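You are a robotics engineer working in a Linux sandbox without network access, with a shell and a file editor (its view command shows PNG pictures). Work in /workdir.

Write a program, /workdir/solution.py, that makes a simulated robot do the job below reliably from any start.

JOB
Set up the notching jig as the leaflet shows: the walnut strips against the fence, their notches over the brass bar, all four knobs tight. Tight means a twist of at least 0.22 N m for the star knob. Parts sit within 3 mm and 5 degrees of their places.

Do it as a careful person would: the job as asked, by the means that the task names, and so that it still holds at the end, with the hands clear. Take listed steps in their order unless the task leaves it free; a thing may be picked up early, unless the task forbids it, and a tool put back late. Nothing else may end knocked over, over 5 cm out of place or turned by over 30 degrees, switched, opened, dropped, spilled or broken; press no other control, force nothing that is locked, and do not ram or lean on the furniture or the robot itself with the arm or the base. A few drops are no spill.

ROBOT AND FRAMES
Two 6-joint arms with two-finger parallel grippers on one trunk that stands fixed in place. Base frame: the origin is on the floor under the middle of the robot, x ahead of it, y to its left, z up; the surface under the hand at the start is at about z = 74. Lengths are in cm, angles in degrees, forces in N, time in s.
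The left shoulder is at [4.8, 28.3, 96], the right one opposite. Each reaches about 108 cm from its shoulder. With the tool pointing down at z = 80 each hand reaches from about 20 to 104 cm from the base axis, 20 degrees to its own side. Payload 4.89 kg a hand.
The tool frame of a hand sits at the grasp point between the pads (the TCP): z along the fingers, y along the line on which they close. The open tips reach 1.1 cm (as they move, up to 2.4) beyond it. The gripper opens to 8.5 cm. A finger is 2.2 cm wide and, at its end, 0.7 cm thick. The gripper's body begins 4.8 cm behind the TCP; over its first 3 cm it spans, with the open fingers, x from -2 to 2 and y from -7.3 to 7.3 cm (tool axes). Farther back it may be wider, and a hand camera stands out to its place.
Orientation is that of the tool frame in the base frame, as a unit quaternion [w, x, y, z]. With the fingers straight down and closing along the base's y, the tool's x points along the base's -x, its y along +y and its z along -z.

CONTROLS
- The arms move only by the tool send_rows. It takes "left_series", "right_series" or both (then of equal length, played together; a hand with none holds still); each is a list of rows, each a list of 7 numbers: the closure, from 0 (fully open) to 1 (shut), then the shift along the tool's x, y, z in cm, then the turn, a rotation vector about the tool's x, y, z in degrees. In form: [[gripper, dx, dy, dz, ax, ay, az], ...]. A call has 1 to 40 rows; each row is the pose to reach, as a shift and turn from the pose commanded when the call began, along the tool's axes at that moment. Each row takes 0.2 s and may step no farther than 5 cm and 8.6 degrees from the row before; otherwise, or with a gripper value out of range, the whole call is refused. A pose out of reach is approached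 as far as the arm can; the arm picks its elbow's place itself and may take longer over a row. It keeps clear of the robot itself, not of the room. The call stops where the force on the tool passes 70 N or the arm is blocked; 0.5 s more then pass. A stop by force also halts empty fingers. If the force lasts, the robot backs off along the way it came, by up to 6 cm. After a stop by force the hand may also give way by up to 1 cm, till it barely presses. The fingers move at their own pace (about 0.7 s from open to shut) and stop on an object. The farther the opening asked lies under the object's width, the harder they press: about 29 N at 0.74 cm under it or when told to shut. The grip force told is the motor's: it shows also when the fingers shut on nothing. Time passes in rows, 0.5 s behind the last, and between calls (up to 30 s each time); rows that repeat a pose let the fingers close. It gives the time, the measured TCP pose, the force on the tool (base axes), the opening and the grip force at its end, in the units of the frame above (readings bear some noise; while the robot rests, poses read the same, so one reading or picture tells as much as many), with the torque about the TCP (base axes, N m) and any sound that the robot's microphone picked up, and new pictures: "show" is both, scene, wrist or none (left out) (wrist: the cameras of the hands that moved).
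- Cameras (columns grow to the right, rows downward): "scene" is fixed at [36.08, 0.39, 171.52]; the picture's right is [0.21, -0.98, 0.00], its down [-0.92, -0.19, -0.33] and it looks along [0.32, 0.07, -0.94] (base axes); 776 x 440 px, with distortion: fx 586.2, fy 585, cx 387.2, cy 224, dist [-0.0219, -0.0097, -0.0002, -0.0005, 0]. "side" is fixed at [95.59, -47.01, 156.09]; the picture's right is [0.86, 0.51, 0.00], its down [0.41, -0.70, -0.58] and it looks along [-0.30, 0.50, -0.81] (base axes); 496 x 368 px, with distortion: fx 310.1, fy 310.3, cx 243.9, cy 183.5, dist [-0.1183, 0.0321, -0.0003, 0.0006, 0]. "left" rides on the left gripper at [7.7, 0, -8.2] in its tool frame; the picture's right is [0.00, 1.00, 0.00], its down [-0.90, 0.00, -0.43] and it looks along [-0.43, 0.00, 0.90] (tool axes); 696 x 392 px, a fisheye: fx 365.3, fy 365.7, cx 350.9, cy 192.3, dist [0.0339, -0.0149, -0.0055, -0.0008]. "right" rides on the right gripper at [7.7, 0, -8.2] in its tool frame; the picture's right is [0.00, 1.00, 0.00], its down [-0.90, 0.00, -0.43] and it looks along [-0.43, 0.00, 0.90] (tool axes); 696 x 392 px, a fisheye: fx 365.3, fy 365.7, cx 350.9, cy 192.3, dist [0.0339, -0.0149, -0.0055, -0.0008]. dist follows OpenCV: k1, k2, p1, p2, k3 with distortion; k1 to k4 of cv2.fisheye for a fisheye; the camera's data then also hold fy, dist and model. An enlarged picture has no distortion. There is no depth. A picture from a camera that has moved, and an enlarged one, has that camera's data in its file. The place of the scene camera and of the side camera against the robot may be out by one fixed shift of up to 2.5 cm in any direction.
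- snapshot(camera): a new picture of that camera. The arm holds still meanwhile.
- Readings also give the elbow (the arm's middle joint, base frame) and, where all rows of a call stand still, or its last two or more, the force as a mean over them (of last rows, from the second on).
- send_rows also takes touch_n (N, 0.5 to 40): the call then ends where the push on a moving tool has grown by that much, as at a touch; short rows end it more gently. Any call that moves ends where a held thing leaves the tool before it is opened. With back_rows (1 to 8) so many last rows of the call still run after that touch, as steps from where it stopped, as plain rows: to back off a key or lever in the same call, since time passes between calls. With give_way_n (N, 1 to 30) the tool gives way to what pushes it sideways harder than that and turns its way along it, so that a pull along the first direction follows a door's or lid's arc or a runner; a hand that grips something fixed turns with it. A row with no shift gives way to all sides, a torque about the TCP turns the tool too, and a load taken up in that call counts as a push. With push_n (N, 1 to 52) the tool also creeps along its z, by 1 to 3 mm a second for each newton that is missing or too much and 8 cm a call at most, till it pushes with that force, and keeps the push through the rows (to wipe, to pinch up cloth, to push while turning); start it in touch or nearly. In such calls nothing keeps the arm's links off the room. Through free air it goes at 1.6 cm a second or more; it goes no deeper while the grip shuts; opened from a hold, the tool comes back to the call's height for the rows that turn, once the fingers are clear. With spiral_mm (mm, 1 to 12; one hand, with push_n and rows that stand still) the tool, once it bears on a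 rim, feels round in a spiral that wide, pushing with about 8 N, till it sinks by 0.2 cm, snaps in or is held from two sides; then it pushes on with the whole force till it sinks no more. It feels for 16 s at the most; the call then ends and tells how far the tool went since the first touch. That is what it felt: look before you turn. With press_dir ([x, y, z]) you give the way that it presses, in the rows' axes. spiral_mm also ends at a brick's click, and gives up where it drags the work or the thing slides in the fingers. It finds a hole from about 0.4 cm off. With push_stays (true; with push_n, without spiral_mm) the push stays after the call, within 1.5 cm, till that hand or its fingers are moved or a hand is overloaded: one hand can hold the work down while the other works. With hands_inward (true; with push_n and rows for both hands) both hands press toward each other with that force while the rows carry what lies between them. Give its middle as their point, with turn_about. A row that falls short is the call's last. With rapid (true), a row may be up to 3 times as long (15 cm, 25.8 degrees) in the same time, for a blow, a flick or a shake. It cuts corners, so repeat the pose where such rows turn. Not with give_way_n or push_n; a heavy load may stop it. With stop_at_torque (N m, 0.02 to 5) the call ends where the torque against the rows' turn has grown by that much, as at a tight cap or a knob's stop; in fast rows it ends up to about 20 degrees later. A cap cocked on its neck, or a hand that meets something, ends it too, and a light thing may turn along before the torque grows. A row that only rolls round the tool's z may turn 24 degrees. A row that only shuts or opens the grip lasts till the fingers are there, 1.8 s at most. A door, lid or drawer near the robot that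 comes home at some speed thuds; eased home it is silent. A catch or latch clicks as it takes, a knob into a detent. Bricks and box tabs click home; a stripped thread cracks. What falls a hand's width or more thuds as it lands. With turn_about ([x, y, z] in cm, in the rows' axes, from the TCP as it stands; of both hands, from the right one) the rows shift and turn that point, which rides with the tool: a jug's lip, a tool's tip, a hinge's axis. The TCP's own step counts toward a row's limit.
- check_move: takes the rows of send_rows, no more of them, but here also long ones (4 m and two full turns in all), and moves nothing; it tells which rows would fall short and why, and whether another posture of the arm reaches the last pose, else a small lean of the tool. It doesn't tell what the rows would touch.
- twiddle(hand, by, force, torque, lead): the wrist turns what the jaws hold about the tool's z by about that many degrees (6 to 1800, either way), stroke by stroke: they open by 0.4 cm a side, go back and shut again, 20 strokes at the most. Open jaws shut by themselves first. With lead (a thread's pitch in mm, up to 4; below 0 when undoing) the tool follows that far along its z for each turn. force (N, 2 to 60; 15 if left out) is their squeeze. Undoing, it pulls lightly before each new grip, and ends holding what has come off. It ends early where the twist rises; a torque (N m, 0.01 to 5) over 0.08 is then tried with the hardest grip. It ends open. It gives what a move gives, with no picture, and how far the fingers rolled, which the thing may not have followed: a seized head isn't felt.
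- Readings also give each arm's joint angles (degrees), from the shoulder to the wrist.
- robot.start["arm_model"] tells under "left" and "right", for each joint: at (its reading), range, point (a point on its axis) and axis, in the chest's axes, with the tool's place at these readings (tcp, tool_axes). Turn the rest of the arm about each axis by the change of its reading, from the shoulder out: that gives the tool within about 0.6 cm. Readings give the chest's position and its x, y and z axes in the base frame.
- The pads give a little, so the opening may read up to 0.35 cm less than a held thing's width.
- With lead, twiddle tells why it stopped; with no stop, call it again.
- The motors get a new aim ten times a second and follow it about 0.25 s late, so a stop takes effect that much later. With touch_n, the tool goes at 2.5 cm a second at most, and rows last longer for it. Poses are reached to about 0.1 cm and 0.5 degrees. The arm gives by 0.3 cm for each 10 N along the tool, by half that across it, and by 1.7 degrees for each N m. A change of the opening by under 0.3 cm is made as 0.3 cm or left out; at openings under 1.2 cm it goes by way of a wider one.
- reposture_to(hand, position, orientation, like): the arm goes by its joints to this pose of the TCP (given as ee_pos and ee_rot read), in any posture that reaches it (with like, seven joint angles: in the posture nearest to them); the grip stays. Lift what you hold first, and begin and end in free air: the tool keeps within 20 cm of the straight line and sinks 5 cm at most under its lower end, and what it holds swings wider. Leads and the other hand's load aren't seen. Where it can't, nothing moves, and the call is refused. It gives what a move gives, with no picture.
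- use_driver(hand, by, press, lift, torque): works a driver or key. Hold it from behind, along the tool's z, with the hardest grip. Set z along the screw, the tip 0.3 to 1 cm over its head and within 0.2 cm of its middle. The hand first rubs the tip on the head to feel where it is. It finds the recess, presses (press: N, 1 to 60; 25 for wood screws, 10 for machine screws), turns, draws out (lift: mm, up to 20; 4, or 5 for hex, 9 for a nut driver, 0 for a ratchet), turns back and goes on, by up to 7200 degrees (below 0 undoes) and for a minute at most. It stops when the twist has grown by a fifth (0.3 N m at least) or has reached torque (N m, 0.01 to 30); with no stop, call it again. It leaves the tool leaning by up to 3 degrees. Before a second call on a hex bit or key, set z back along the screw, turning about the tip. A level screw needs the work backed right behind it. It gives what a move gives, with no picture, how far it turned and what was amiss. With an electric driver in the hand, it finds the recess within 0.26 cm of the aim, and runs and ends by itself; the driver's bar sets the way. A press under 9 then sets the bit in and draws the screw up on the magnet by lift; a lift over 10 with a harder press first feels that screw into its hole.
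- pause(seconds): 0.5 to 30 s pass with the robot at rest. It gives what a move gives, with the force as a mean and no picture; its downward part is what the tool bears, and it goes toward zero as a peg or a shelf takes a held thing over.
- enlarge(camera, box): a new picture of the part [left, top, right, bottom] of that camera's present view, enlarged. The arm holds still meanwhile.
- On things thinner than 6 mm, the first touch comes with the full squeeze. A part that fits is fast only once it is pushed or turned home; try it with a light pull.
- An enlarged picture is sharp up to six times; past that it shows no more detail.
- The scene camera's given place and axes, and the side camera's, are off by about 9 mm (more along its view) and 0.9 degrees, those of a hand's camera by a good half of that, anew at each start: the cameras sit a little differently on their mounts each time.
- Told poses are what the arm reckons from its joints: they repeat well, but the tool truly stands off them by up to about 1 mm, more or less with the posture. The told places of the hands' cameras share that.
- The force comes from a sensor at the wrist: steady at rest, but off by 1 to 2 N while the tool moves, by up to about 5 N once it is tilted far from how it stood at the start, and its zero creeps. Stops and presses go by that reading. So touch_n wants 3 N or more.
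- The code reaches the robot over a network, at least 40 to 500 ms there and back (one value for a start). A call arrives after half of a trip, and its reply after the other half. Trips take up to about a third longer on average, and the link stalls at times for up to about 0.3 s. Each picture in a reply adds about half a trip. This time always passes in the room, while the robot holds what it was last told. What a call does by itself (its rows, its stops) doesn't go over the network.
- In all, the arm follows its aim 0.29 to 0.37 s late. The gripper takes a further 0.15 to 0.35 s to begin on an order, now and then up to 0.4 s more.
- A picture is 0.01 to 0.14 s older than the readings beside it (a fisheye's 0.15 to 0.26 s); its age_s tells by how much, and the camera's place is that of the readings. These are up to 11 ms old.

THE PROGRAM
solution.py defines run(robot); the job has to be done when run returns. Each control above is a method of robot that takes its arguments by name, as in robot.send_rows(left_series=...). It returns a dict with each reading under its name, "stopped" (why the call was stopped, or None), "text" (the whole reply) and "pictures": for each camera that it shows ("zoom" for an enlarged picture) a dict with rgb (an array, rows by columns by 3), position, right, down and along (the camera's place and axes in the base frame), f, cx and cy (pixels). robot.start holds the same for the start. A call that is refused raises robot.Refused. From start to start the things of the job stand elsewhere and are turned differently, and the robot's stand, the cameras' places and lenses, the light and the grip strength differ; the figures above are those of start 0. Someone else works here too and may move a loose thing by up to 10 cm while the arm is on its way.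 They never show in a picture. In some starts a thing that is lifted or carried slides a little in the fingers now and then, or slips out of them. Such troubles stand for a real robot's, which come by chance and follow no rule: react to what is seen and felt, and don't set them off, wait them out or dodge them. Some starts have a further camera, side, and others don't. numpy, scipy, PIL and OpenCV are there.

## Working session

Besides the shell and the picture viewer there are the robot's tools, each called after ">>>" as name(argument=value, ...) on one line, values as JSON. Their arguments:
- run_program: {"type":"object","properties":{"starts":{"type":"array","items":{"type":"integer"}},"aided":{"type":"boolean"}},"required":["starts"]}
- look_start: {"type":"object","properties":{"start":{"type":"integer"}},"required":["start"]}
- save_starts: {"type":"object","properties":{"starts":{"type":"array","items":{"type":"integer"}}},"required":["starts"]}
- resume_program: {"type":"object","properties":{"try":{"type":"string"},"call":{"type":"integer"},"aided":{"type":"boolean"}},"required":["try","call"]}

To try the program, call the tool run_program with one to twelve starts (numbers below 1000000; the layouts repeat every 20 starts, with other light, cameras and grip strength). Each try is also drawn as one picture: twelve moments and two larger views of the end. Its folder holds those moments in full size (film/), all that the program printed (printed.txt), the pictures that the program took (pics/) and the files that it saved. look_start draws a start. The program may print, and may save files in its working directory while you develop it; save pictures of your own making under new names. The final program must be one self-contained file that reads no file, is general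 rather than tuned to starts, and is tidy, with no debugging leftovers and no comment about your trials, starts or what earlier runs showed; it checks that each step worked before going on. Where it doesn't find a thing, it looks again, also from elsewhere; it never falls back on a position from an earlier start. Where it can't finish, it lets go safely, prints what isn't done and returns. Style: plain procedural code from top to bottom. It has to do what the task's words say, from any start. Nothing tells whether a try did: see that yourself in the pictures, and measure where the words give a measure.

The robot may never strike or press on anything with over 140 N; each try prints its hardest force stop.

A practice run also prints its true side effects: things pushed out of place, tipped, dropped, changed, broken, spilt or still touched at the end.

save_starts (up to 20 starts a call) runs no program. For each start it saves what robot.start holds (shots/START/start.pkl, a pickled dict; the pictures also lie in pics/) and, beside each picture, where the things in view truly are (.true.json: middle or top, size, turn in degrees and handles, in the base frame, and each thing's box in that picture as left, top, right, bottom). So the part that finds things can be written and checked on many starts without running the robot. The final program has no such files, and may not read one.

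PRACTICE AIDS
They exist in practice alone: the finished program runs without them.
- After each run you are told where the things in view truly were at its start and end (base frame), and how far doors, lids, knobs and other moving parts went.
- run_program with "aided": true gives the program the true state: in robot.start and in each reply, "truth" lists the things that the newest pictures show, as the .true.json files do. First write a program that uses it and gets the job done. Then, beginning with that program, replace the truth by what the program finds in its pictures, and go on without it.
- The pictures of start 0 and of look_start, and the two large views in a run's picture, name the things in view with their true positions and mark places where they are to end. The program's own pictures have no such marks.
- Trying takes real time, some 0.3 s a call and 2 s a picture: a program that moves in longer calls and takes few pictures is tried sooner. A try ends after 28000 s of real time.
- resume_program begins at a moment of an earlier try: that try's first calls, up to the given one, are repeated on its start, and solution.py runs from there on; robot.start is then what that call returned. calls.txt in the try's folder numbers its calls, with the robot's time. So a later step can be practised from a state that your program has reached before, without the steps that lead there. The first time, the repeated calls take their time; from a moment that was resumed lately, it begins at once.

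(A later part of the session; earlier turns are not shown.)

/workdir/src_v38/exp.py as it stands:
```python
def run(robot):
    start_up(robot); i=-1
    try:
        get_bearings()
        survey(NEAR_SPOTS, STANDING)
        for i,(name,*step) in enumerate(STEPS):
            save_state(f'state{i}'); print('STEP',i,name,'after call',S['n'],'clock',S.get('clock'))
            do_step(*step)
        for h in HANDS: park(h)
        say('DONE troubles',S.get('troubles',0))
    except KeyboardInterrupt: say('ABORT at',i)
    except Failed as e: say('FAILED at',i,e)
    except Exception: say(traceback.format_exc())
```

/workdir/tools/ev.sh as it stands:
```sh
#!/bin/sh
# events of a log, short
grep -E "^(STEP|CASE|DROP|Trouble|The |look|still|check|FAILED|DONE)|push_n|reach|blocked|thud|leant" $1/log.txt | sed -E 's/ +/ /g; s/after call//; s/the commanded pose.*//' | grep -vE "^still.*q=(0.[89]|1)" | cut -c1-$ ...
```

```bash
cd /workdir; cat src/b_see.py
```

```text
# ---------------------------------------------------------------- cameras

LEAFLET_SLOPE = 27
# The ways to swing the hand, as (roll, pitch), the slightest first; a pitch leaves the fingers level.
SWINGS = sorted(((roll, pitch) for roll in range(-32, 33, 4) for pitch in range(-32, 33, 4)),
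                key=lambda swing: 3 * abs(swing[0]) + abs(swing[1]))


def make_view(camera, picture):
    """A picture with its camera's told pose (axes as columns) and what is in its way: the leaflet, the fingers."""
    face = chain(S["leaflet"], (np.zeros(3), turn(0, LEAFLET_SLOPE, 0)))
    view = dict(picture, camera=camera, blocks=[(face, np.array([0, -21.3, 0]), np.array([1, 21.3, 30]))])
    u, _, vt = np.linalg.svd(np.array([picture["right"], picture["down"], picture["along"]], float).T)
    view["told"] = np.array(picture["position"], float), u @ vt
    view["smooth"] = cv2.GaussianBlur(np.float32(picture["rgb"] * S["gain"][camera]), (0, 0), 0.8)
    if camera in HANDS:
        view["tool"] = tool(camera)
        view["blocks"] += finger_blocks(tool(camera), gap(camera))
    return view


def finger_blocks(pose, opening):
    """Boxes (pose, low corner, high corner) that hold the fingers and the gripper's body."""
    half, tip = opening / 2, tip_depth(opening)
    boxes = [((-2.2, -7.5, -16), (2.2, 7.5, -4.6))]
    for sign in (1, -1):
        for low, high in (((-1.25, half - 0.03, -5), (1.25, half + 1.0, tip + 0.15)),
                          ((-1.5, half + 0.6, -5), (1.5, half + 2.4, tip - 1.8))):
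            corners = np.array([low, high]) * (1, sign, 1)
            boxes.append((corners.min(0), corners.max(0)))
    return [(pose, np.array(low, float), np.array(high, float)) for low, high in boxes]


def camera_pose(view, correction=None):
    """The told pose, put right by a shift and turn on the mount (6 numbers) and a shift in the base frame."""
    if correction is None:
        correction = S["correction"][view["camera"]]
    position, rotation = chain(view["told"], (correction[:3], turn(correction[3:])))
    return position + S["camera shift"][view["camera"]], rotation


def project(view, points, correction=None):
    position, rotation = camera_pose(view, correction)
    local = (np.asarray(points, float) - position) @ rotation
    depth = np.maximum(local[..., 2], 1e-3)
    x, y = local[..., 0] / depth, local[..., 1] / depth
    k, r2 = view.get("dist"), x * x + y * y
    if k is not None and view["model"] == "fisheye":
        radius = np.sqrt(r2) + 1e-12
        angle = np.arctan(radius)
        scale = angle * np.polyval([*k[::-1], 1], angle ** 2) / radius
        x, y = x * scale, y * scale
    elif k is not None:
        scale = np.polyval([k[4], k[1], k[0], 1], np.minimum(r2, 1.2))
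        x, y = (x * scale + 2 * k[2] * x * y + k[3] * (r2 + 2 * x * x),
                y * scale + k[2] * (r2 + 2 * y * y) + 2 * k[3] * x * y)
    return np.stack([view["f"] * x + view["cx"], view.get("fy", view["f"]) * y + view["cy"]], -1)


def in_picture(view, pixels, margin=2):
    height, width = view["rgb"].shape[:2]
    return ((pixels > margin) & (pixels < (width - 1 - margin, height - 1 - margin))).all(-1)


def inside(points, blocks):
    """Which points lie in one of the boxes."""
    found = np.zeros(points.shape[:-1], bool)
    for pose, low, high in blocks:
        local = place_points(inverse(pose), points)
        found |= np.all((low < local) & (local < high), axis=-1)
    return found


def behind(view, points, blocks):
    """Which points lie behind one of the boxes."""
    eye = camera_pose(view)[0]
    found = np.zeros(points.shape[:-1], bool)
    for (position, rotation), low, high in blocks:
        origin, rays = (eye - position) @ rotation, (points - eye) @ rotation + 1e-9
        a, b = (low - origin) / rays, (high - origin) / rays
        enter, leave = np.minimum(a, b).max(-1), np.maximum(a, b).min(-1)
        found |= (enter < leave) & (enter < 0.997) & (leave > 0)
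    return found


def hidden(view, points, blocks=()):
    """Which points lie behind the fingers or behind other boxes."""
    return behind(view, points, [*view["blocks"], *blocks])


def colours_at(view, points, blocks=()):
    """The colours of those points that the view shows."""
    pixels = project(view, points)
    columns, rows = np.round(pixels[in_picture(view, pixels) & ~hidden(view, points, blocks)]).astype(int).T
    return view["smooth"][rows, columns]


def pixel_size(view, point):
    return np.linalg.norm(point - camera_pose(view)[0]) / view["f"]


def snapshot(camera):
    return make_view(camera, call("snapshot", camera=camera)["pictures"][camera])


def close_up(hand, point, radius):
    """An enlarged picture of what lies within the radius of the point."""
    view = dict(S["lens"][hand], told=chain(tool(hand), S["mount"][hand]))
    height, width = view["rgb"].shape[:2]
    half = np.clip(radius / pixel_size(view, point), 60, height / 2 - 2)
    middle = np.clip(project(view, point), half, (width - half, height - half))
    box = [int(value) for value in (*(middle - half), *(middle + half))]
    return make_view(hand, call("enlarge", camera=hand, box=box)["pictures"]["zoom"])


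def swung_clear(hand, pose, pivot, opening=FULL_GAP):
    """The tool's pose, swung round the pivot as little as it takes to be within reach and clear of the leaflet.
    None if no swing does it."""
    wrist, camera = ((-4, -4, -30), (4, 4, -8)), ((4, -3, -12), (10, 3, -6))
    hull = np.vstack([grid_in(*box[-2:], (3, 3, 6)) for box in [wrist, camera, *finger_blocks(pose, opening)]])
    for roll, pitch in SWINGS:
        swing = turn(turn_z(heading(pose[1])) @ (roll, pitch, 0))
        swung = pivot + swing @ (pose[0] - pivot), swing @ pose[1]
        if overreach(hand, raised(swung, 3)) < 0 and not by_leaflet(place_points(swung, hull)).any():
            return swung
    return None


def viewpoint(hand, point, distance, yaw=0.0, pitch=0.0, above=0.0):
    """The tool's pose at which the camera has the point so many degrees above its picture's middle."""
    rotation = pointing_down(yaw, pitch)
    seen = chain(S["mount"][hand], (distance * turn(above, 0, 0) @ UP, np.eye(3)))[0]
    pose = point - rotation @ seen, rotation
    return swung_clear(hand, pose, point) or pose


# ---------------------------------------------------------------- shapes
# A shape is an array of samples of its edges: point, tangent and the normals of the two faces that meet there.

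def edge(start, end, normal_a, normal_b, spacing, least=3):
    start, end = np.array(start, float), np.array(end, float)
    count = max(least, int(np.linalg.norm(end - start) / spacing))
    return [(start + share * (end - start), unit(end - start), normal_a, normal_b)
            for share in (np.arange(count) + 1) / (count + 1)]


def outline(corners, z, spacing):
    """A closed line that is drawn on a level face."""
    return [sample for a, b in zip(corners, np.roll(corners, -1, 0))
            for sample in edge((*a, z), (*b, z), UP, UP, spacing)]


def rectangle(x0, x1, y0, y1):
    return np.array([(x0, y0), (x1, y0), (x1, y1), (x0, y1)], float)


def round_points(x, y, z, radius, count, ripple):
    """Points and tangents of a level circle; with a ripple, of a six-pointed star."""
    angles = (np.arange(count) + 0.5) * 2 * np.pi / count
    reach = radius + ripple * np.cos(6 * angles)
    points = np.stack([x + reach * np.cos(angles), y + reach * np.sin(angles), np.full(count, z)], 1)
    return points, unit(np.roll(points, -1, 0) - np.roll(points, 1, 0))


def ring(x, y, z, radius, count=16, ripple=0.0, normal=UP):
    """A round line that is drawn on a level face."""
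    return [(point, way, normal, normal) for point, way in zip(*round_points(x, y, z, radius, count, ripple))]


def drum(top, bottom, radius, count, ripple=0.0):
    """The edges of a round body that show only where they make its outline."""
    samples = []
    points, ways = round_points(0, 0, 0, radius, count, ripple)
    for point, way, next_way in zip(points, ways, np.roll(ways, -1, 0)):
        outward = np.cross(way, UP)
        samples += [(point + top * UP, way, outward, UP), (point + bottom * UP, way, outward, -UP)]
        samples += edge(point + bottom * UP, point + top * UP, outward, np.cross(next_way, UP), 0.3)
    return samples


def prism(profile, half_width, spacing):
    """The edges of an anticlockwise (x, z) profile that is drawn out along y."""
    corners = np.array([(x, 0, z) for x, z in profile], float)
    across, samples = np.array([0.0, 1.0, 0.0]), []
    normals = np.cross(across, unit(np.roll(corners, -1, 0) - corners))
    for i, corner in enumerate(corners):
        following = corners[(i + 1) % len(corners)]
        for side in (across, -across):
            samples += edge(corner + half_width * side, following + half_width * side, normals[i], side, spacing, 7)
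        samples += edge(corner - half_width * across, corner + half_width * across, normals[i - 1], normals[i],
                        min(spacing, half_width / 3))
    return samples


def block(half_length, half_width, height, spacing):
    return prism([(-half_length, -height), (half_length, -height), (half_length, 0), (-half_length, 0)],
                 half_width, spacing)


# Each thing has its origin on its top face, at its middle or its hole, and its length along x.
# The board alone is longer in y: its x runs from the hold-down studs toward the fence.
BOARD_HEIGHT = 2.0
STUD_TOP = 4.6
SLOT_DEPTH = 0.9
FENCE_STUDS = [(5.6, 11.2), (5.6, -11.2)]
ARM_STUDS = [(-2.0, 7.2), (-2.0, -7.2)]
SLOT = rectangle(-2.65, 3.45, -0.325, 0.325)
MARK = rectangle(-3.02, 8.0, -3.9, -3.3)
ARM_PROFILE = [(-4.2, -3.2), (-2.8, -3.2), (-2.8, -1.2), (5.2, -1.2), (5.2, -0.3), (4.7, 0), (-4.2, 0)]
STRIP_PROFILE = [(-10.8, -2), (-0.33, -2), (-0.33, -1), (0.33, -1), (0.33, -2), (10.8, -2), (10.8, 0), (-10.8, 0)]
SHAPES = {
    "board": outline(rectangle(-8, 8, -15.5, 15.5), 0, 1.0) + outline(SLOT, 0, 0.4) + outline(MARK, 0, 0.6),
    "fence": block(15, 2.1, 3.2, 0.8) + [sample for x in (-11.2, 11.2) for sample in ring(x, 0, 0, 0.45)],
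    "bar": prism(rectangle(-2.98, 2.98, -1.68, -0.025), 0.275, 0.25),
    "strip": prism(STRIP_PROFILE, 0.35, 0.5),
    "arm": prism(ARM_PROFILE, 1.2, 0.4) + ring(0, 0, 0, 0.45) + ring(0, 0, -1.2, 0.45, normal=-UP),
    "knob": (ring(0, 0, 0, 0.5, 24) + ring(0, 0, 0, 0.655, 48, 0.1) + ring(0, 0, -2.4, 0.44, 24, normal=-UP)
             + drum(-0.12, -1.3, 1.71, 72, 0.25) + drum(-1.55, -2.4, 1.04, 36)),
}
SHAPES = {kind: np.array(samples, float) for kind, samples in SHAPES.items()}
BOXES = {
    "board": [((-8, -15.5, -2), (8, 15.5, 0))],
    "fence": [((-15, -2.1, -3.2), (15, 2.1, 0))],
    "bar": [((-3, -0.3, -1.7), (3, 0.3, 0))],
    "strip": [((-10.8, -0.35, -2), (10.8, 0.35, 0))],
    "arm": [((-4.2, -1.2, -1.2), (4.7, 1.2, 0)), ((-4.2, -1.2, -3.2), (-2.8, 1.2, -1.2))],
    "knob": [((-1.1, -1.4, -1.5), (1.1, 1.4, 0)), ((-1.5, -0.55, -1.5), (1.5, 0.55, 0)),
             ((-0.7, -0.7, -2.4), (0.7, 0.7, -1.5))],
}
SYMMETRY = {"board": 360, "fence": 180, "bar": 180, "strip": 180, "arm": 360, "knob": 60}


def middle_of(kind, pose):
    low, high = BOXES[kind][0]
    return place_points(pose, (np.array(low) + high) / 2)


def bottom_of(kind, pose):
    """The height of the part's lowest point."""
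    return place_points(pose, SHAPES[kind][:, 0])[:, 2].min()


def blocks_of(kind, pose, grown=0.0):
    return [(pose, np.array(low) - grown, np.array(high) + grown) for low, high in BOXES[kind]]


def grid_in(low, high, counts):
    return np.stack(np.meshgrid(*map(np.linspace, low, high, counts)), -1).reshape(-1, 3)


def blocks_like(kinds, grown):
    """The boxes of those parts of these kinds that are already placed."""
    return [box for part in S["placed"] if part[0] in kinds for box in blocks_of(*part, grown)]


def placed_blocks():
    return blocks_of("board", S["board"], -0.02) + blocks_like(BOXES, -0.02)


def in_jig(points):
    """Which points lie in a placed part, in a stud, or well down in the board."""
    studs = [(on_board(*stud, 0), np.array([-0.4, -0.4, 0]), np.array([0.4, 0.4, STUD_TOP]))
             for stud in FENCE_STUDS + ARM_STUDS]
    return inside(points, blocks_like(BOXES, 0) + studs + blocks_of("board", raised(S["board"], -0.7)))


# ---------------------------------------------------------------- fitting shapes to pictures

def visible_samples(view, kind, pose, blocks):
    shape = SHAPES[kind]
    points = place_points(pose, shape[:, 0])
    sight = unit(camera_pose(view)[0] - points)
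    facing = np.sort(np.einsum("nij,nj->ni", shape[:, 2:] @ pose[1].T, sight), axis=1)
    sharp = (shape[:, 2] == shape[:, 3]).all(1) | (kind != "knob")
    shown = (sharp & (facing[:, 0] > 0.2)) | ((facing[:, 0] < 0) & (facing[:, 1] > 0))
    shown &= in_picture(view, project(view, points), 5)
    return shape[shown & ~hidden(view, points, [*blocks, *blocks_of(kind, pose, -0.04)])]


def find_edges(view, pose, samples, reach):
    """For each sample: the nearby edge in the picture, the normal it was sought along, and its contrast."""
    points = place_points(pose, samples[:, 0])
    pixels = project(view, points)
    along = unit(project(view, points + 0.02 * samples[:, 1] @ pose[1].T) - pixels)
    normals = along[:, ::-1] * (-1, 1)
    steps = np.arange(-reach - 1.5, reach + 1.51, 0.5)
    profile = 0
    for slide in (-1.5, 0, 1.5):
        grid = ((pixels + slide * along)[:, None] + steps[:, None] * normals[:, None]).astype(np.float32)
        profile += cv2.remap(view["smooth"], grid, None, cv2.INTER_LINEAR, borderMode=cv2.BORDER_REPLICATE) / 3
    slope, steps = np.linalg.norm(profile[:, 4:] - profile[:, :-4], axis=2), steps[2:-2]
    before, middle, after = slope[:, :-2], slope[:, 1:-1], slope[:, 2:]
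    peaks = middle * ((middle >= after) & (middle > before))
    best = np.arange(len(pixels)), np.argmax(np.sqrt(peaks) * np.exp(-0.5 * (steps[1:-1] / reach) ** 2), axis=1)
    fine = 0.5 * (before[best] - after[best]) / np.minimum(before[best] - 2 * middle[best] + after[best], -1e-6)
    offsets = steps[1:-1][best[1]] + 0.5 * np.clip(fine, -1, 1)
    return pixels + offsets[:, None] * normals, normals, peaks[best]


def fit_numbers(kind, views, model, spread, reaches, blocks=()):
    """Finds the numbers, each near zero within its spread, at which model(numbers) -> (pose, camera correction)
    lays the shape on the pictures' edges. Gives them with the share of the visible samples that lie on an edge."""
    spread, numbers, share = np.array(spread, float), np.zeros(len(spread)), 0.0
    for reach in reaches:
        pose, correction = model(numbers)
        matches, shown = [], 0
        for view in views:
            if correction is not None:
                S["correction"][view["camera"]] = correction
            samples = visible_samples(view, kind, pose, blocks)
            if len(samples):
                size = pixel_size(view, place_points(pose, samples[:, 0].mean(0)))
                pixels = max(2.5, reach / size)
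                found, normals, contrast = find_edges(view, pose, samples, pixels)
                good = contrast > 5
                matches.append((view, samples[good, 0], found[good], normals[good], max(0.6, pixels / 4),
                                max(1.2, 0.06 / size)))
                shown += len(samples)
        if sum(len(match[1]) for match in matches) < 10:
            return numbers, 0.0

        def misses(values):
            at, fix = model(values)
            return np.concatenate([((project(view, place_points(at, points), fix) - found) * normals).sum(1)
                                   for view, points, found, normals, _, _ in matches])

        scale, near = (np.concatenate([np.full(len(match[1]), match[i]) for match in matches]) for i in (4, 5))
        miss = misses(numbers)
        slopes = np.stack([(misses(numbers + 1e-3 * axis) - miss) / 1e-3 for axis in np.eye(len(spread))], 1)
        change = np.zeros(len(spread))
        for _ in range(8):
            weights = 0.25 / (scale ** 2 + (miss + slopes @ change) ** 2)
            change = -np.linalg.solve(slopes.T @ (weights[:, None] * slopes) + np.diag(spread ** -2),
                                      slopes.T @ (weights * miss) + numbers / spread ** 2)
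        numbers = numbers + change
        share = np.sum(np.abs(miss + slopes @ change) < near) / shown
    return numbers, share


def fit(kind, pose, views, spread, reaches=(0.5, 0.3, 0.15, 0.08, 0.05), blocks=(), axes=None):
    """The pose near the given one that fits the pictures, and how well it does (0 to 1).
    The spread tells how far it may be off: three shifts and three turns along the axes (those of the base)."""
    axes = np.eye(3) if axes is None else axes

    def model(numbers):
        return (pose[0] + axes @ numbers[:3], turn(axes @ numbers[3:]) @ pose[1]), None

    numbers, share = fit_numbers(kind, views, model, spread, reaches, blocks)
    return model(numbers)[0], share


def best_fit(kind, guesses, views, spread, enough=2.0, **options):
    """The best of the fits that start from the guesses; stops at one that is good enough."""
    best = guesses[0], 0.0
    for guess in guesses:
        best = max(best, fit(kind, guess, views, spread, **options), key=lambda result: result[1])
        if best[1] >= enough:
            break
    return best
```

```bash
cd /workdir; cat src/e_place.py src/z_run.py; cat src/dev.py src/exp.py; cat src/exp_resume.py.txt
```

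```text
# ---------------------------------------------------------------- putting in place

IN_HAND = (0.6, 0.1, 0.3, 0.7, 4, 0.7)
# How far above its seat a part first meets the stud, slot or bar that takes it, and how far if it is taken.
MEETS = {"fence": STUD_TOP, "bar": 0.9, "strip": 0.8, "arm": STUD_TOP - 2.0, "knob": 1.4}
TAKEN = {"fence": 0.45, "bar": 0.5, "strip": 0.35, "arm": 0.45, "knob": 1.0}
HOVER = {"fence": STUD_TOP + 0.5, "bar": 4.2, "strip": 2.3, "arm": 3.1, "knob": 2.6}
HEIGHT = {"fence": 3.2, "bar": 1.7, "strip": 2.0, "arm": 3.2, "knob": 2.4}


def measure_hold(hand, kind, held):
    """The part's pose in the hand, which may have changed on the way."""
    if not holds(hand, SECTION[kind][0]):
        raise Failed("the %s is no longer in the hand" % kind)
    part = chain(tool(hand), held)
    views = [close_up(hand, place_points(part, (-8 if kind == "strip" else 0, 0, 0)), RADIUS[kind])]
    if kind == "fence":
        other = OTHER[hand]
        travel(other, (on_board(8.6, 21 * SIDE[other], 16)[0], pointing_down(0)), S["table"] + 18, rest=2)
        views.append(close_up(other, on_board(5.6, 11.2 * SIDE[other], 6)[0], 8))
        views[-1]["blocks"] += finger_blocks(tool(hand), gap(hand))
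        park(other)
    slides = [(x, z, pitch) for pitch in (0, -7, 7, -15, 15) for x in (0, -0.7, 0.7) for z in (0, 0.6)]
    guesses = [chain(tool(hand), chain((np.array([x, 0, z]), turn(0, pitch, 0)), held)) for x, z, pitch in slides]
    pose, share = best_fit(kind, guesses, views, IN_HAND, 0.88, axes=tool(hand)[1])
    report("held", kind, pose, share, views[-1], part)  #dev
    if share < 0.55:
        raise Failed("it is not to be seen how the %s lies in the hand" % kind)
    return chain(inverse(tool(hand)), pose)


def board_is_still_there(hand, kind, held):
    """Refines the board's pose from where the hand is; tells whether it lies as it did."""
    view = snapshot(hand)
    blocks = blocks_of(kind, chain(tool(hand), held), 0.6) + placed_blocks()
    board, share = fit("board", S["board"], [view], (0.04, 0.04, 0.01, 0.02, 0.02, 0.15), (0.12, 0.08, 0.05), blocks)
    report("hover", "board", board, share, view, S["board"], blocks)  #dev
    if share > 0.7:
        set_board(board)
    return share > 0.7


def holding_at(held, spot, height):
    """The tool's pose at which the part is so high above its spot: x, y, z and yaw on the board."""
    return chain(raised(on_board(*spot), height), inverse(held))


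def height_above(hand, held, spot):
    return chain(tool(hand), held)[0][2] - on_board(*spot)[0][2]


def sink(hand, kind, held, spot):
    """Lowers the part, feeling round wherever it catches; tells whether it went into its place."""
    way = [height for height in (MEETS[kind] + 0.3, -0.3) if height < height_above(hand, held, spot)]
    move(hand, *[holding_at(held, spot, height) for height in way], step=0.3, touch_n=4)
    for feeling in [{}] + [{"spiral_mm": 2}] * 4:
        report("lowered", "", chain(inverse(on_board(*spot)), chain(tool(hand), held)), 0, None)  #dev
        height = height_above(hand, held, spot)
        if not TAKEN[kind] < height < MEETS[kind] + 0.3:
            break
        press(hand, 8, **feeling)
        if feeling and height_above(hand, held, spot) > height - 0.15:
            break
    return height_above(hand, held, spot) < TAKEN[kind]


def seat(hand, kind, gripped, spot):
    """Carries the part over its spot and lowers it into it; takes and gives its pose in the hand."""
    def hover():
        goal = holding_at(held, spot, HOVER[kind])
        clear = holding_at(held, spot, 6.3 + HEIGHT[kind] - spot[2])[0][2]
        travel(hand, goal, max(clear, goal[0][2]), step=2.5, rest=2)

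    held = gripped
    hover()
    for attempt in range(3):
        if attempt == 1 or not board_is_still_there(hand, kind, held):
            look_at_board(hand, (kind, held))
            hover()
        held = measure_hold(hand, kind, gripped)
        move(hand, holding_at(held, spot, HOVER[kind]))
        if sink(hand, kind, held, spot):
            return held
        lift(hand, kind, HOVER[kind] - height_above(hand, held, spot))
    raise Failed("the %s does not go into its place" % kind)


def in_place(views, kind, pose, blocks):
    """Whether the pictures show the part within 3 mm and 5 degrees of this pose."""
    guesses = [pose, raised(pose, 0.5)] + [(pose[0] - back * S["board"][1][:, 0], pose[1]) for back in (0.4, 0.8)]
    found, share = best_fit(kind, guesses, views, (0.3, 0.3, 0.2, 0.5, 0.5, 4), 0.85,
                            reaches=(0.3, 0.15, 0.08, 0.05), blocks=blocks)
    shift, rotation = chain(inverse(pose), found)
    report("check", kind, found, share, views[-1], pose, blocks, extra=looks_like(kind, views, found, blocks))  #dev
    askew = lean(rotation) if kind == "knob" else np.linalg.norm(turn_vector(rotation))
    return share > 0.68 and np.linalg.norm(shift) < 0.3 and askew < 5 and looks_like(kind, views, found, blocks) > 0.35


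def confirm(hand, kind, spot):
    """Looks whether the part sits at its spot, and if so notes it as placed."""
    S["placed"].append((kind, on_board(*spot)))
    try:
        move(hand, opening=FULL_GAP)
        views = [look_at_board(hand)] + side_views(hand, kind, on_board(*spot)[0])
    finally:
        S["placed"].pop()
    if not in_place(views, kind, on_board(*spot), placed_blocks()):
        return False
    S["placed"].append((kind, on_board(*spot)))
    return True


def left_at(kind, spot):
    """Looks whether a part has been left in its spot, or on the way into it; gives it as locate does, or None."""
    hand = hand_for(on_board(*spot)[0])
    move(hand, opening=FULL_GAP)
    view = look_at_board(hand)
    x, y, z, yaw = spot
    guesses = [on_board(x + slide, y, z + height, yaw + swing) for height in np.arange(0, MEETS[kind] + 0.1, 0.35)
               for slide in (np.arange(-1, 3.6, 0.5) if kind == "strip" else (0,))
               for swing in ((0, -20, 20) if kind in ("knob", "arm") else (0,))]
    return examine(hand, kind, guesses, view)


def is_taken(kind, found, spot, reach):
    """Whether the part that was found has gone down into its spot, give or take the reach along the board's x."""
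    if not found or quarter_turns(kind, found[1]):
        return False
    return np.all(np.abs(from_board(found[1][0]) - spot[:3]) < (reach, 0.4, TAKEN[kind]))


# ---------------------------------------------------------------- the steps
# Each step gets the part's spot and, on a later attempt, what was found there. It tells whether the part is in place.

THREAD_PITCH = 0.125
STROKE = 240
TIGHT = 0.3


def put_fence(spot, found):
    hand, held = pick_up("fence", spot, found)
    spot = (*spot[:3], -90 * SIDE[hand])
    seat(hand, "fence", held, spot)
    let_go(hand)
    return confirm(hand, "fence", spot)


def put_bar(spot, found):
    hand, held = pick_up("bar", spot, found)
    seat(hand, "bar", held, spot)
    let_go(hand)
    return confirm(hand, "bar", spot)


def put_arm(spot, found):
    hand, held = pick_up("arm", spot, found)
    seat(hand, "arm", held, spot)
    let_go(hand)
    return confirm(hand, "arm", spot)


def regrip_knob(hand, angle):
    """Opens the fingers, turns them back by about this angle, in whole lobes, and shuts them again."""
    rows = [[closure(hand, SECTION["knob"][0] + SLACK), 0, 0, 0, 0, 0, 0]] + rolling(hand, wrap(angle, 60) - angle)
    send(hand, rows + [rows[-1], [closure(hand, 0)] + rows[-1][1:]])
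    if not 3.2 < gap(hand) < 4.2:
        raise Failed("the knob is no longer between the fingers")


def start_thread(hand, held, stud, yaw):
    """Gives the knob a third of a turn on its stud, lets go of it and turns the fingers back."""
    height = from_board(chain(tool(hand), held)[0])[2]
    move(hand, *[chain(on_board(*stud, height - 0.05, yaw - angle), inverse(held)) for angle in (30, 60, 90, 120)])
    S["held"] = None
    set_fingers(hand, SECTION["knob"][0] + SLACK)
    send(hand, rolling(hand, -STROKE))


def twist_home(hand, zero):
    """Turns on in small steps until the twist, read at rest, shows that the knob is tight; tells whether it does."""
    for _ in range(20):
        send(hand, rolling(hand, 2))
        if twist(hand) - zero > TIGHT:
            return True
    return False


def tighten(hand, seated):
    """Runs the knob between the open fingers down stroke by stroke and tightens it; gives its turn on the board."""
    start, zero = wrist_yaw(hand, tool(hand)), twist(hand)
    set_fingers(hand, 0)
    for _ in range(20):
        if start - wrist_yaw(hand, tool(hand)) > STROKE - 40:
            regrip_knob(hand, start - wrist_yaw(hand, tool(hand)))
        angle = STROKE - (start - wrist_yaw(hand, tool(hand)))
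        stiff = send(hand, rolling(hand, angle, 12, THREAD_PITCH * angle / 360), stop_at_torque=0.12)
        if stiff and twist_home(hand, zero):
            break
    else:
        raise Failed("the knob does not get tight")
    view = close_up(hand, tool(hand)[0], RADIUS["knob"] + 1)
    guesses = [level(seated + height * UP, heading(tool(hand)[1])) for height in (0, 0.35, 0.7)]
    knob, share = best_fit("knob", guesses, [view], (0.08, 0.08, 0.4, 0.2, 0.2, 8))
    report("tight", "knob", knob, share, view, guesses[0])  #dev
    if share < 0.5 or knob[0][2] > seated[2] + 0.3:
        raise Failed("the knob binds before it is down")
    return heading(knob[1]) - heading(S["board"][1])


def put_knob(spot, found):
    stud, seat_height = spot[:2], spot[2]
    threaded = is_taken("knob", found, spot, 0.4)
    hand, held = (found[0], None) if threaded else pick_up("knob", spot, found)
    yaw = wrist_middle(hand, on_board(*spot)[0]) - heading(S["board"][1])
    if threaded:
        yaw += wrap(heading(found[1][1]) - heading(S["board"][1]) - yaw, SYMMETRY["knob"])
        grip = grip_pose("knob", on_board(*stud, from_board(found[1][0])[2], yaw + 120))
        if not venture(hand, raised(grip, 5), grip, opening=SECTION["knob"][0] + SLACK):
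            raise Failed("the fingers do not get round the knob")
    else:
        start_thread(hand, seat(hand, "knob", held, (*stud, seat_height, yaw)), stud, yaw)
        move(hand, grip_pose("knob", on_board(*stud, seat_height + 0.6, yaw + 120)), rest=1)
    yaw = tighten(hand, on_board(*spot)[0])
    let_go(hand, 1.4)
    return confirm(hand, "knob", (*stud, seat_height, yaw))


def push_strip(hand, home):
    """Slides the strip along the bar toward the fence, with a finger on either side of the bar."""
    def at(x, z=tip_depth(5) + 0.2):
        return chain(on_board(x, 0, z), (np.zeros(3), FINGERS_DOWN))

    travel(hand, at(-3.2, tip_depth(5) + 2.5), S["board"][0][2] + 8, opening=5)
    if not feel_way(hand, at(-3.2), 0.5, step=0.5, touch_n=4):
        raise Failed("something is in the way in front of the strips")
    feel_way(hand, at(home - 1.25), 0.3, step=0.3, touch_n=3)
    report("pushed", "", chain(inverse(S["board"]), tool(hand)), 0, None)  #dev
    back = from_board(tool(hand)[0])[0] - 0.6
    move(hand, at(back), at(back, 10), step=2)


def put_strip(spot, found):
    """Sets the strip on the bar where there is room for the fingers, and pushes it up to those before it."""
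    if is_taken("strip", found, spot, 4):
        hand = found[0]
    else:
        hand, held = pick_up("strip", spot, found)
        seat(hand, "strip", held, (*spot[:3], -90 * SIDE[hand]))
        let_go(hand, 0.6)
    home = 3.15 - SECTION["strip"][0] * sum(kind == "strip" for kind, _ in S["placed"])
    for _ in range(2):
        push_strip(hand, home)
        if confirm(hand, "strip", (home, *spot[1:])):
            return True
    return False


# The leaflet's steps: what is put where (x, y, z and yaw on the board), and how.
STEPS = ([("the fence", "fence", (5.6, 0, 3.2, 90), put_fence)]
         + [("a knob on the fence", "knob", (*stud, 5.6, 0), put_knob) for stud in FENCE_STUDS]
         + [("the brass bar", "bar", (0.4, 0, 0.8, 0), put_bar)]
         + [("strip %d" % number, "strip", (-0.4, 0, 2.0, 90), put_strip) for number in (1, 2, 3, 4)]
         + [("a hold-down arm", "arm", (*stud, 3.2, 0), put_arm) for stud in ARM_STUDS]
         + [("a knob on a hold-down arm", "knob", (*stud, 5.6, 0), put_knob) for stud in ARM_STUDS])


def do_step(kind, spot, put):
    S["last seen"] = None
    for attempt in range(12):
        try:
            found = None
            if attempt:
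                free_hands()
                found = left_at(kind, spot)
                S["seen"][kind][:0] = [(1.0, point) for point in (S["board"][0], S["last seen"]) if point is not None]
            if put(spot, found):
                return
            print("The %s is not in its place yet." % kind)
        except Failed as trouble:
            print("Trouble: %s." % trouble)
            debug_stop()  #dev
    raise Failed("twelve attempts came to nothing")


def start_up(robot):
    cameras = robot.start["pictures"]
    S.clear()
    S.update({"robot": robot, "now": dict(robot.start), "table": 74.0, "board": None, "placed": [], "held": None,
              "leaflet": level((1000, 0, 0)), "lens": {}, "mount": {},
              "seen": {kind: [] for kind in STANDING}, "awkward": {kind: [] for kind in STANDING},
              "closure": {hand: 0.0 for hand in HANDS}, "shift": {hand: np.zeros(3) for hand in HANDS},
              "correction": {camera: np.zeros(6) for camera in cameras},
              "gain": {camera: np.ones(3) for camera in cameras},
              "camera shift": {camera: np.zeros(3) for camera in cameras}})
    for hand in HANDS:
        S["lens"][hand] = make_view(hand, cameras[hand])
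        S["mount"][hand] = chain(inverse(tool(hand)), S["lens"][hand]["told"])


def stand_clear():
    """Lets go of what is still held, on whatever lies under it if need be, and takes both hands out of the way."""
    try:
        free_hands()
    except Failed as trouble:
        print("Trouble: %s." % trouble)
    for hand in HANDS:
        try:
            if S["held"] and S["held"][0] == hand:
                nudge(hand, (S["table"] - tool(hand)[0][2]) * UP, step=0.5, touch_n=4)
                let_go(hand)
            park(hand)
        except Failed as trouble:
            print("Trouble: %s." % trouble)


def run(robot):
    start_up(robot)
    to_do = list(STEPS)
    try:
        get_bearings()
        survey(NEAR_SPOTS, STANDING)
        while to_do:
            do_step(*to_do[0][1:])
            to_do.pop(0)
    except Failed as trouble:
        print("Giving up: %s." % trouble)
    stand_clear()
    print("Not done: %s." % "; ".join(step[0] for step in to_do) if to_do else "The jig is set up.")


# ======== dev
import time, pickle, os, traceback
np.set_printoptions(precision=2, suppress=True, linewidth=200)
_print=print
def force(hand):
    return np.array(S["now"][hand + "_contact_force"], float)


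_LOGF=[]
def print(*a,**k):
    if not _LOGF: _LOGF.append(open('log.txt','w'))
    _print(*a,file=_LOGF[0],flush=True)
def say(*a):
    print(*a); _print(*a)
_call=call
VERB=[True]
def call(name, **a):
    r=_call(name, **a)
    S['n']=S.get('n',0)+1; S['clock']=r.get('clock',S.get('clock'))
    if 'truth' in r and r.get('pictures'): S['truth']=r['truth']
    if name not in('snapshot','enlarge','check_move') and VERB[0]:
        h=a.get('hand') or ('left' if 'left_series' in a else 'right')
        o={k:v for k,v in a.items() if not k.endswith('series') and k!='hand'}
        extra=[l for l in r['text'].split('\n') if not l.startswith(('clock','left_','right_','chest','left joints','right joints'))]
        p,R=tool(h)
        print(f"  #{S['n']} {r.get('clock')} {name[:4]} {h[0]} {o or ''} p{p} y{heading(R):.1f} l{lean(R):.1f} F{force(h)} T{S['now'][h+'_torque']} g{gap(h)}/{S['now'][h+'_finger_force']}", ' | '.join(extra).replace('the force on the tool changed by as much as was asked; the commanded pose now lies on the row','TOUCH').replace('s line, as far along as the tool got','')[:400])
    return r
_mv=make_view
def make_view(c,p):
    v=_mv(c,p); v['n']=S.get('n',0); return v
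def truth(name,t=None): return [x for x in (t or S.get('truth') or S['robot'].start['truth']) if name in x['name']]
def tell(name='',cam='scene'):
    call('snapshot',camera=cam)
    for x in truth(name): print('   TRUE',x['name'],x['centre'],x['yaw'],x['tilt'],{k:v for k,v in x.items() if k not in('name','centre','size','yaw','tilt','foot_top_z','box')} or '')
def fp(p): return f"{p[0]} y{heading(p[1]):.2f} t{turn_vector(turn_z(-heading(p[1]))@p[1])[:2]}"
def draw(view,kind,pose,name,blocks=()):
    im=view['rgb'].copy(); s=visible_samples(view,kind,pose,blocks)
    if len(s):
        q=project(view,place_points(pose,s[:,0])); f,n,c=find_edges(view,pose,s,3)
        for a,b,k in zip(q,f,c): cv2.circle(im,tuple(int(t) for t in np.round(a*8)),10,(0,80,255) if k>5 and np.linalg.norm(a-b)<1.5 else (255,0,0),-1,cv2.LINE_AA,3)
    cv2.imwrite(name+'.jpg',im[...,::-1])
def save_state(name='state'):
    pickle.dump({k:v for k,v in S.items() if k not in('robot',)},open(name+'.pkl','wb'))
def load_state(path):
    st=pickle.load(open(path,'rb')); now=S['now']; S.update(st); S['now']=now
    for h in HANDS:
        if S['now'][h+'_finger_force']<5: S['closure'][h]=float(np.clip(1-gap(h)/8.5,0,1))
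        else: S['closure'][h]=1.0
def resume(robot,path):
    S.clear(); S.update(pickle.load(open(path,'rb'))); S['robot']=robot
    call('pause',seconds=0.5)
def nearest_truth(kind,pose):
    c=[p for k,p in map(true_pose,S.get('truth') or []) if k==kind]
    if not c: return ''
    p=min(c,key=lambda p:np.linalg.norm(p[0]-pose[0]))
    return f"ERR{pose[0]-p[0]} {wrap(heading(pose[1])-heading(p[1]),SYMMETRY[kind]):.0f}"
def debug_stop():
    S['troubles']=S.get('troubles',0)+1
    for h in HANDS:
        if tool(h)[0][2]<100: cv2.imwrite(f"t{S['n']:03d}_{h}.jpg",snapshot(h)['rgb'][...,::-1])
    cv2.imwrite(f"t{S['n']:03d}_scene.jpg",snapshot('scene')['rgb'][...,::-1])
    for x in S.get('truth') or []:
        if true_pose(x)[0]: print('   TRUE',x['name'][:12],x['centre'],x['yaw'],x['tilt'] or '')
    if S['troubles']>MAXT[0]: raise KeyboardInterrupt
MAXT=[7]
def report(tag,kind,pose,share,view,ref=None,blocks=(),extra=''):
    print(f"{tag} #{S['n']} {kind} {fp(pose)} q={share:.2f}", ('d='+fp(chain(inverse(ref),pose))) if ref is not None else '', np.round(extra,2) if not isinstance(extra,str) else '', nearest_truth(kind,pose) if kind else '')
    if view is not None: draw(view,kind,pose,f"d{view['n']:03d}_{tag}_{kind}",blocks)
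def true_pose(t):
    n=t['name']; c=np.array(t['centre'],float); y=t['yaw']
    if 'board' in n: return 'board',level(c-(0,0,1.3),y+90)
    if 'fence' in n: return 'fence',level(c+(0,0,1.6),y)
    if 'bar' in n and 'brass' in n: return 'bar',level(c+(0,0,.85),y+90)
    if 'walnut' in n: return 'strip',level(c+(0,0,1),y)
    if 'knob' in n: return 'knob',level(c+(0,0,1.2),y+30)
    if 'hold-down' in n:
        R=turn_z(y+90)@turn(0,t['tilt'],0); return 'arm',(c+R@[-.5,0,1.6],R)
    return None,None
def leaf_truth():
    for c in S['robot'].start['pictures']:
        snapshot(c); t=[x for x in S.get('truth') or [] if 'leaflet' in x['name']]
        if t: return t[0]['centre'][:2],t[0]['yaw']
def run(robot):
    start_up(robot); i=-1
    try:
        get_bearings(); first=leaf_truth()
        survey(NEAR_SPOTS, STANDING)
        for i,(name,*step) in enumerate(STEPS):
            save_state(f'state{i}'); print('STEP',i,name,'after call',S['n'],'clock',S.get('clock'))
            do_step(*step)
        say('DONE troubles',S.get('troubles',0))
    except KeyboardInterrupt: say('ABORT at',i)
    except Failed as e: say('FAILED at',i,e)
    except Exception: say(traceback.format_exc())
    try:
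        find_leaflet(); say('leaflet',first,leaf_truth())
        for h in HANDS: park(h)
    except Exception: say(traceback.format_exc())
def run(robot):
    resume(robot,STATE); MAXT[0]=8; S['held']=None
    for h in HANDS: S['closure'][h]=float(np.clip(1-gap(h)/8.5,0,1))
    try:
        kind=STEPS[FIRST][1]; S['seen'][kind].insert(0,(1.0,np.array(LAST,float)))
        for i,(name,*step) in list(enumerate(STEPS))[FIRST:END]:
            save_state(f'state{i}'); print('STEP',i,name,'after call',S['n'],'clock',S.get('clock'))
            do_step(*step)
        for h in HANDS: park(h)
        say('DONE troubles',S.get('troubles',0))
    except KeyboardInterrupt: say('ABORT at',i)
    except Failed as e: say('FAILED at',i,e)
    except Exception: say(traceback.format_exc())
_appeal=appeal
def appeal(kind,score,pose,spot): return _appeal(kind,score,pose,spot)-0.1*np.linalg.norm((middle_of(kind,pose)-spot)[:2])
```

```bash
cd /workdir; cat /tmp/sub.py; cat mk.sh final.sh; ls runs/042_start17 | grep -v '^d[0-9]' | head -40; sed -n 530,552p runs/042_start17/calls.txt | cut -c1-200; sh tools/ev.sh runs/042_start34 | grep -B6 -A6 Trouble | head -40
```

```text
def sub(f,a,b):
    s=open(f).read(); assert s.count(a)==1,(f,a,s.count(a)); open(f,'w').write(s.replace(a,b))
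A='/workdir/src/a_base.py'; B='/workdir/src/b_see.py'; C='/workdir/src/c_find.py'; D='/workdir/src/d_pick.py'; E='/workdir/src/e_place.py'
cat src/[a-z]_*.py src/dev.py src/exp.py > solution.py; python3 -m py_compile solution.py
cat src/[a-z]_*.py | grep -v '#dev$' > solution.py; python3 -m py_compile solution.py; awk 'length>120{print FILENAME": "FNR}' solution.py; wc -l solution.py
calls.txt
film
film.png
log.txt
pics
printed.txt
solution.py
state0.pkl
state1.pkl
state10.pkl
state11.pkl
state2.pkl
state3.pkl
state4.pkl
state5.pkl
state6.pkl
state7.pkl
state8.pkl
state9.pkl
t061_right.jpg
t062_scene.jpg
t1071_right.jpg
t1072_scene.jpg
t1276_right.jpg
t1277_scene.jpg
t1481_right.jpg
t1482_scene.jpg
t1686_right.jpg
t1687_scene.jpg
t537_right.jpg
t538_scene.jpg
t709_right.jpg
t710_scene.jpg
t878_right.jpg
t879_scene.jpg
530 1385.9 s send_rows
531 1386.0 s snapshot
532 1392.7 s send_rows
533 1392.8 s enlarge
534 1394.6 s send_rows
535 1394.7 s enlarge
536 1409.2 s send_rows
537 1409.3 s enlarge
538 1409.4 s snapshot
539 1409.6 s snapshot
540 1411.2 s send_rows
541 1412.8 s send_rows
542 1417.2 s send_rows
543 1418.7 s send_rows
544 1422.3 s send_rows
545 1422.4 s enlarge
546 1428.7 s send_rows
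547 1428.8 s enlarge
548 1432.6 s send_rows
549 1432.7 s enlarge
550 1440.5 s send_rows
551 1440.5 s snapshot
552 1443.3 s send_rows
 #69 141.9 send r {'push_n': 8} p[72.73 -0.52 81.76] y85.5 l0.4 F[-2.9 -1. 7.5] T[-0.1, 0.02, -0.07] g4.21/41.5 
 #70 148.6 send r {'push_n': 8, 'spiral_mm': 2} p[72.73 -0.58 78.93] y85.4 l1.2 F[-0.9 -0.8 0.3] T[0.14, 0.0, 0.02] g4.21/41.5 the right tool went sin
check #79 fence [72.76 -0.56 79.16] y85.19 t[-0.21 -0.02] q=0.94 d=[ 0.05 -0.05 -0.03] y0.04 t[-0.21 -0.02] 1.0 ERR[ 0.06 0.04 -0.04] 0
STEP 1 a knob on the fence  79 clock 165.6
look #85 knob [ 72.38 -22.94 76.38] y10.62 t[-0.46 1.01] q=0.88 [ 1. -0.46] ERR[-0.02 0.06 -0.02] 1
still #87 knob [ 72.38 -22.94 76.38] y10.62 t[-0.46 1.01] q=0.00 ERR[-0.12 5.96 -0.02] 1
Trouble: the knob is no longer where it was seen.
look #99 knob [76.55 11.99 82.87] y23.19 t[-4.3 6.92] q=0.06 [ 0.33 -4.33] ERR[11.15 35.49 6.47] 16
look #108 knob [ 72.55 -28.83 76.42] y10.55 t[-0.15 0.65] q=0.86 [ 1. -0.15] ERR[0.05 0.07 0.02] 1
still #110 knob [ 72.55 -28.83 76.42] y10.55 t[-0.15 0.65] q=0.78 ERR[0.05 0.07 0.02] 1
check #155 knob [73.56 10.53 81.6 ] y21.71 t[-0.05 -0.08] q=0.89 d=[ 0.02 -0.01 0.01] y0.39 t[-0.05 -0.08] 0.94 ERR[0.06 0.13 0. ] -0
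STEP 2 a knob on the fence  155 clock 402.7
look #161 knob [ 65.39 -23.44 76.38] y7.00 t[-0.55 0.48] q=0.86 [ 1. -0.55] ERR[-0.01 0.06 -0.02] -0
```

View /workdir/runs/042_start17/t538_scene.jpg

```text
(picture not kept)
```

```bash
cd /workdir; sed -n '/STEP 11/,$p' runs/042_start17/log.txt | sed -n '25,75p' | cut -c1-220; sh tools/ev.sh runs/042_start17 | sed -n '1,/STEP 1 /p' | cut -c1-220
```

```text
  #525 1362.5 send l {'touch_n': 8} p[30.23 15.56 84.79] y-50.1 l0.3 F[ 0.5 -0.5  0. ] T[0.06, 0.06, 0.01] g4.71/0.0 
  #527 1366.5 send l {'touch_n': 8} p[30.14 17.41 84.8 ] y50.0 l0.3 F[ 0.  -1.1 -0.6] T[0.15, -0.02, 0.0] g4.71/0.1 
look #528 knob [30.64 16.89 78.95] y-112.29 t[  43.41 -100.71] q=0.22  [ 0.77 92.93] ERR[-34.46   9.79  -2.65] -13
  #529 1381.7 send l  p[ 42.56  38.43 104.06] y0.1 l0.3 F[ 0.2 -0.8 -1. ] T[0.1, 0.01, 0.01] g4.71/0.1 
  #530 1385.9 send r  p[89.94 -5.06 95.44] y0.1 l16.0 F[0.1 0.1 0. ] T[0.0, -0.01, 0.0] g8.49/0.0 
  #532 1392.7 send r {'touch_n': 8} p[97.78 -7.09 84.66] y11.2 l21.6 F[ 0.4 -0.5 -0.1] T[0.06, 0.04, 0.02] g4.67/0.1 
  #534 1394.6 send r {'touch_n': 8} p[97.26 -6.66 84.57] y36.6 l15.1 F[ 0.6 -0.3 -0.1] T[0.05, 0.07, 0.0] g4.67/0.2 right hand out of reach, approached as far as the arm can: row 5 (row 5: joint 3 at its end (1 is at the
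look #535 knob [99.19 -5.36 76.5 ] y-18.74 t[-0.88  0.27] q=0.64  [ 0.76 -0.88] ERR[-0.01 -0.06  0.1 ] -1
  #536 1409.2 send r {'touch_n': 8} p[97.38 -7.01 81.29] y41.3 l23.0 F[ 0.6 -0.8  0.7] T[0.07, 0.1, 0.04] g4.67/0.1 
still #537 knob [99.19 -5.36 76.5 ] y-18.74 t[-0.88  0.27] q=0.00   ERR[-5.21  4.74  0.1 ] -1
Trouble: the knob is no longer where it was seen.
   TRUE notching boa [69.1, -4.7, 77.3] -45.0 
   TRUE pine fence [73.1, -0.8, 77.6] 135.0 
   TRUE brass index  [69.4, -4.4, 76.0] -45.0 
   TRUE walnut strip [69.8, -3.9, 77.0] -45.0 
   TRUE walnut strip [70.3, -3.4, 77.0] -45.0 
   TRUE walnut strip [70.8, -2.9, 77.0] -45.0 
   TRUE walnut strip [71.3, -2.4, 77.0] -45.0 
   TRUE hold-down ar [62.9, -0.7, 77.6] -45.0 
   TRUE hold-down ar [73.2, -10.9, 77.6] -45.0 
   TRUE star knob [81.0, -8.7, 80.4] -23.0 
   TRUE star knob [62.6, -1.1, 80.4] 159.0 
   TRUE star knob [65.1, 7.1, 80.4] -9.0 
   TRUE star knob [104.4, -10.1, 75.2] 132.0 
  #540 1411.2 send r  p[97.38 -7.02 81.29] y41.3 l23.0 F[ 0.7 -0.8  0.6] T[0.07, 0.11, 0.04] g5.89/0.2 
  #541 1412.8 send r  p[96.19 -8.06 86.03] y41.3 l23.0 F[ 0.9 -0.6 -0.3] T[0.09, 0.1, 0.04] g5.89/0.1 
  #542 1417.2 send r  p[ 50.01 -45.98 103.79] y0.2 l0.4 F[ 0.3 -0.3  0.6] T[0.06, 0.05, -0.01] g5.89/0.1 
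  #543 1418.7 send r  p[ 50.02 -45.99 103.8 ] y0.2 l0.3 F[0.4 0.2 0.7] T[-0.01, 0.05, 0.0] g8.49/0.1 
  #544 1422.3 send r  p[68.06 -4.83 97.55] y-0.3 l0.1 F[ 0.2 -0.8  0.5] T[0.14, 0.01, 0.0] g8.49/0.0 
board #545 board [69.08 -4.77 76.  ] y45.17 t[-0. -0.] q=0.93 d=[-0.01  0.   -0.  ] y-0.00 t[ 0. -0.]  ERR[-0.02 -0.07  0.  ] 0
  #546 1428.7 send r {'touch_n': 8} p[ 73.55 -12.21  90.09] y-49.7 l0.2 F[-0.2  0.2  1.3] T[-0.01, -0.04, 0.01] g4.67/0.0 
  #548 1432.6 send r {'touch_n': 8} p[ 73.65 -10.34  89.99] y49.7 l0.3 F[ 0.2 -0.3  0.8] T[0.07, 0.01, 0.0] g4.67/0.0 
look #549 knob [ 72.1  -10.75  80.29] y46.76 t[  4.4  -22.77] q=0.06  [0.21 4.83] ERR[-8.9  -2.05 -1.31] -20
seen knob [(1.0, [69.0, -5.0]), (1.0, [99.0, -5.0])]
  #550 1440.5 send r  p[69.41 -4.71 98.13] y0.0 l10.0 F[-0.2 -0.9  0.9] T[0.16, -0.06, -0.01] g8.49/0.1 
  #552 1443.3 send r  p[89.76 -5.4  95.67] y0.2 l15.7 F[ 0.3  0.  -0.4] T[0.01, -0.01, 0.0] g8.49/0.0 
  #554 1447.3 send r  p[ 49.91 -45.8  103.98] y0.0 l0.6 F[ 0.1 -0.1  0.5] T[0.03, 0.01, 0.01] g8.49/0.0 
  #555 1450.1 send l  p[50.94 13.59 98.14] y0.0 l10.2 F[-0.2 -0.5 -1. ] T[0.04, 0.0, -0.01] g8.51/0.0 
  #557 1452.8 send l  p[ 42.59  38.5  104.06] y-0.1 l0.1 F[ 0.  -0.4 -0.7] T[0.07, -0.02, 0.0] g8.51/0.1 
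  #558 1456.4 send r  p[37.05 -0.58 98.2 ] y-0.2 l10.3 F[-0.1 -1.   1.3] T[0.15, -0.07, -0.01] g8.49/0.1 
  #560 1459.3 send r  p[ 58.19 -16.16  98.12] y-0.2 l10.0 F[-0.5 -0.2  1.1] T[0.05, -0.1, 0.01] g8.49/0.1 
  #562 1462.2 send r  p[ 79.39 -31.49  98.08] y0.3 l10.2 F[-0.5 -0.3  1.1] T[0.06, -0.1, 0.0] g8.49/0.1 
  #564 1464.8 send r  p[ 89.49 -17.38  97.34] y0.1 l8.1 F[ 0.2 -0.3  0.2] T[0.06, 0.02, 0.02] g8.49/0.0 
seen knob [(0.6, [26.0, 4.0]), (0.51, [39.0, 18.0]), (0.49, [49.0, 28.0])]
  #566 1468.5 send r  p[ 49.91 -45.89 103.83] y0.0 l0.4 F[ 0.  -0.4  0.7] T[0.09, 0.0, 0.0] g8.49/0.1 
  #567 1471.9 send l  p[25.9   4.29 97.39] y-0.2 l10.2 F[ 0.5 -0.2 -0.5] T[0.01, 0.09, -0.01] g8.51/0.1 
  #569 1481.2 send l {'touch_n': 8} p[33.55 -9.15 84.74] y-49.8 l0.2 F[-0.1 -0.4 -0.3] T[0.05, -0.01, 0.0] g4.71/0.0 
  #571 1485.4 send l {'touch_n': 8} p[33.43 -7.35 84.81] y49.8 l0.1 F[-0.3 -0.4 -0.5] T[0.05, -0.05, 0.01] g4.71/0.1 
look #572 knob [32.09 -8.57 77.54] y76.44 t[-1.35  0.58] q=0.18  [ 0.83 -1.35] ERR[-30.51  -7.47  -4.06] 7
  #573 1500.7 send l  p[25.85  4.29 97.42] y0.4 l9.8 F[ 0.4 -0.7 -1.4] T[0.08, 0.07, -0.02] g8.51/0.1 
  #575 1508.3 send l {'touch_n': 8} p[28.34 -4.2  84.72] y-50.1 l0.2 F[ 0.2 -0.4 -0.3] T[0.05, 0.03, 0.02] g4.71/0.1 
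STEP 0 the fence  48 clock 88.3
look #54 fence [ 54.46 -14.05 77.19] y131.38 t[-0.56 0.09] q=0.97 [ 1. -0.56] ERR[-0.04 0.05 -0.01] 0
Trouble: the right hand was stopped: stopped in row 6 (right hand): the held thing left the tool; 
look #73 fence [71.02 -0.33 79.13] y135.17 t[ 1.85 -0.36] q=0.28 [0.94 1.85] ERR[13.82 11.87 1.93] -4
look #81 fence [ 57.24 -12.17 77.23] y139.41 t[-0.57 -0. ] q=0.94 [ 1. -0.57] ERR[0.04 0.03 0.03] 0
 #97 191.3 send r {'push_n': 8} p[73.01 -0.74 81.33] y135.3 l0.3 F[ 1. -1.8 8.3] T[0.12, 0.12, 0.04] g4.21/26.3 
 #98 196.7 send r {'push_n': 8, 'spiral_mm': 2} p[73.02 -0.68 78.99] y135.1 l2.9 F[-1.2 0.5 1.3] T[0.04, -0.02, -0.04] g4.21/26.8 the right tool went 
check #107 fence [73.1 -0.77 79.18] y135.12 t[-0.32 0.01] q=0.94 d=[-0.06 -0.04 -0.03] y0.01 t[-0.31 0.01] 1.0 ERR[ 0. 0.03 -0.02] 0
STEP 1 a knob on the fence  107 clock 214.6
```

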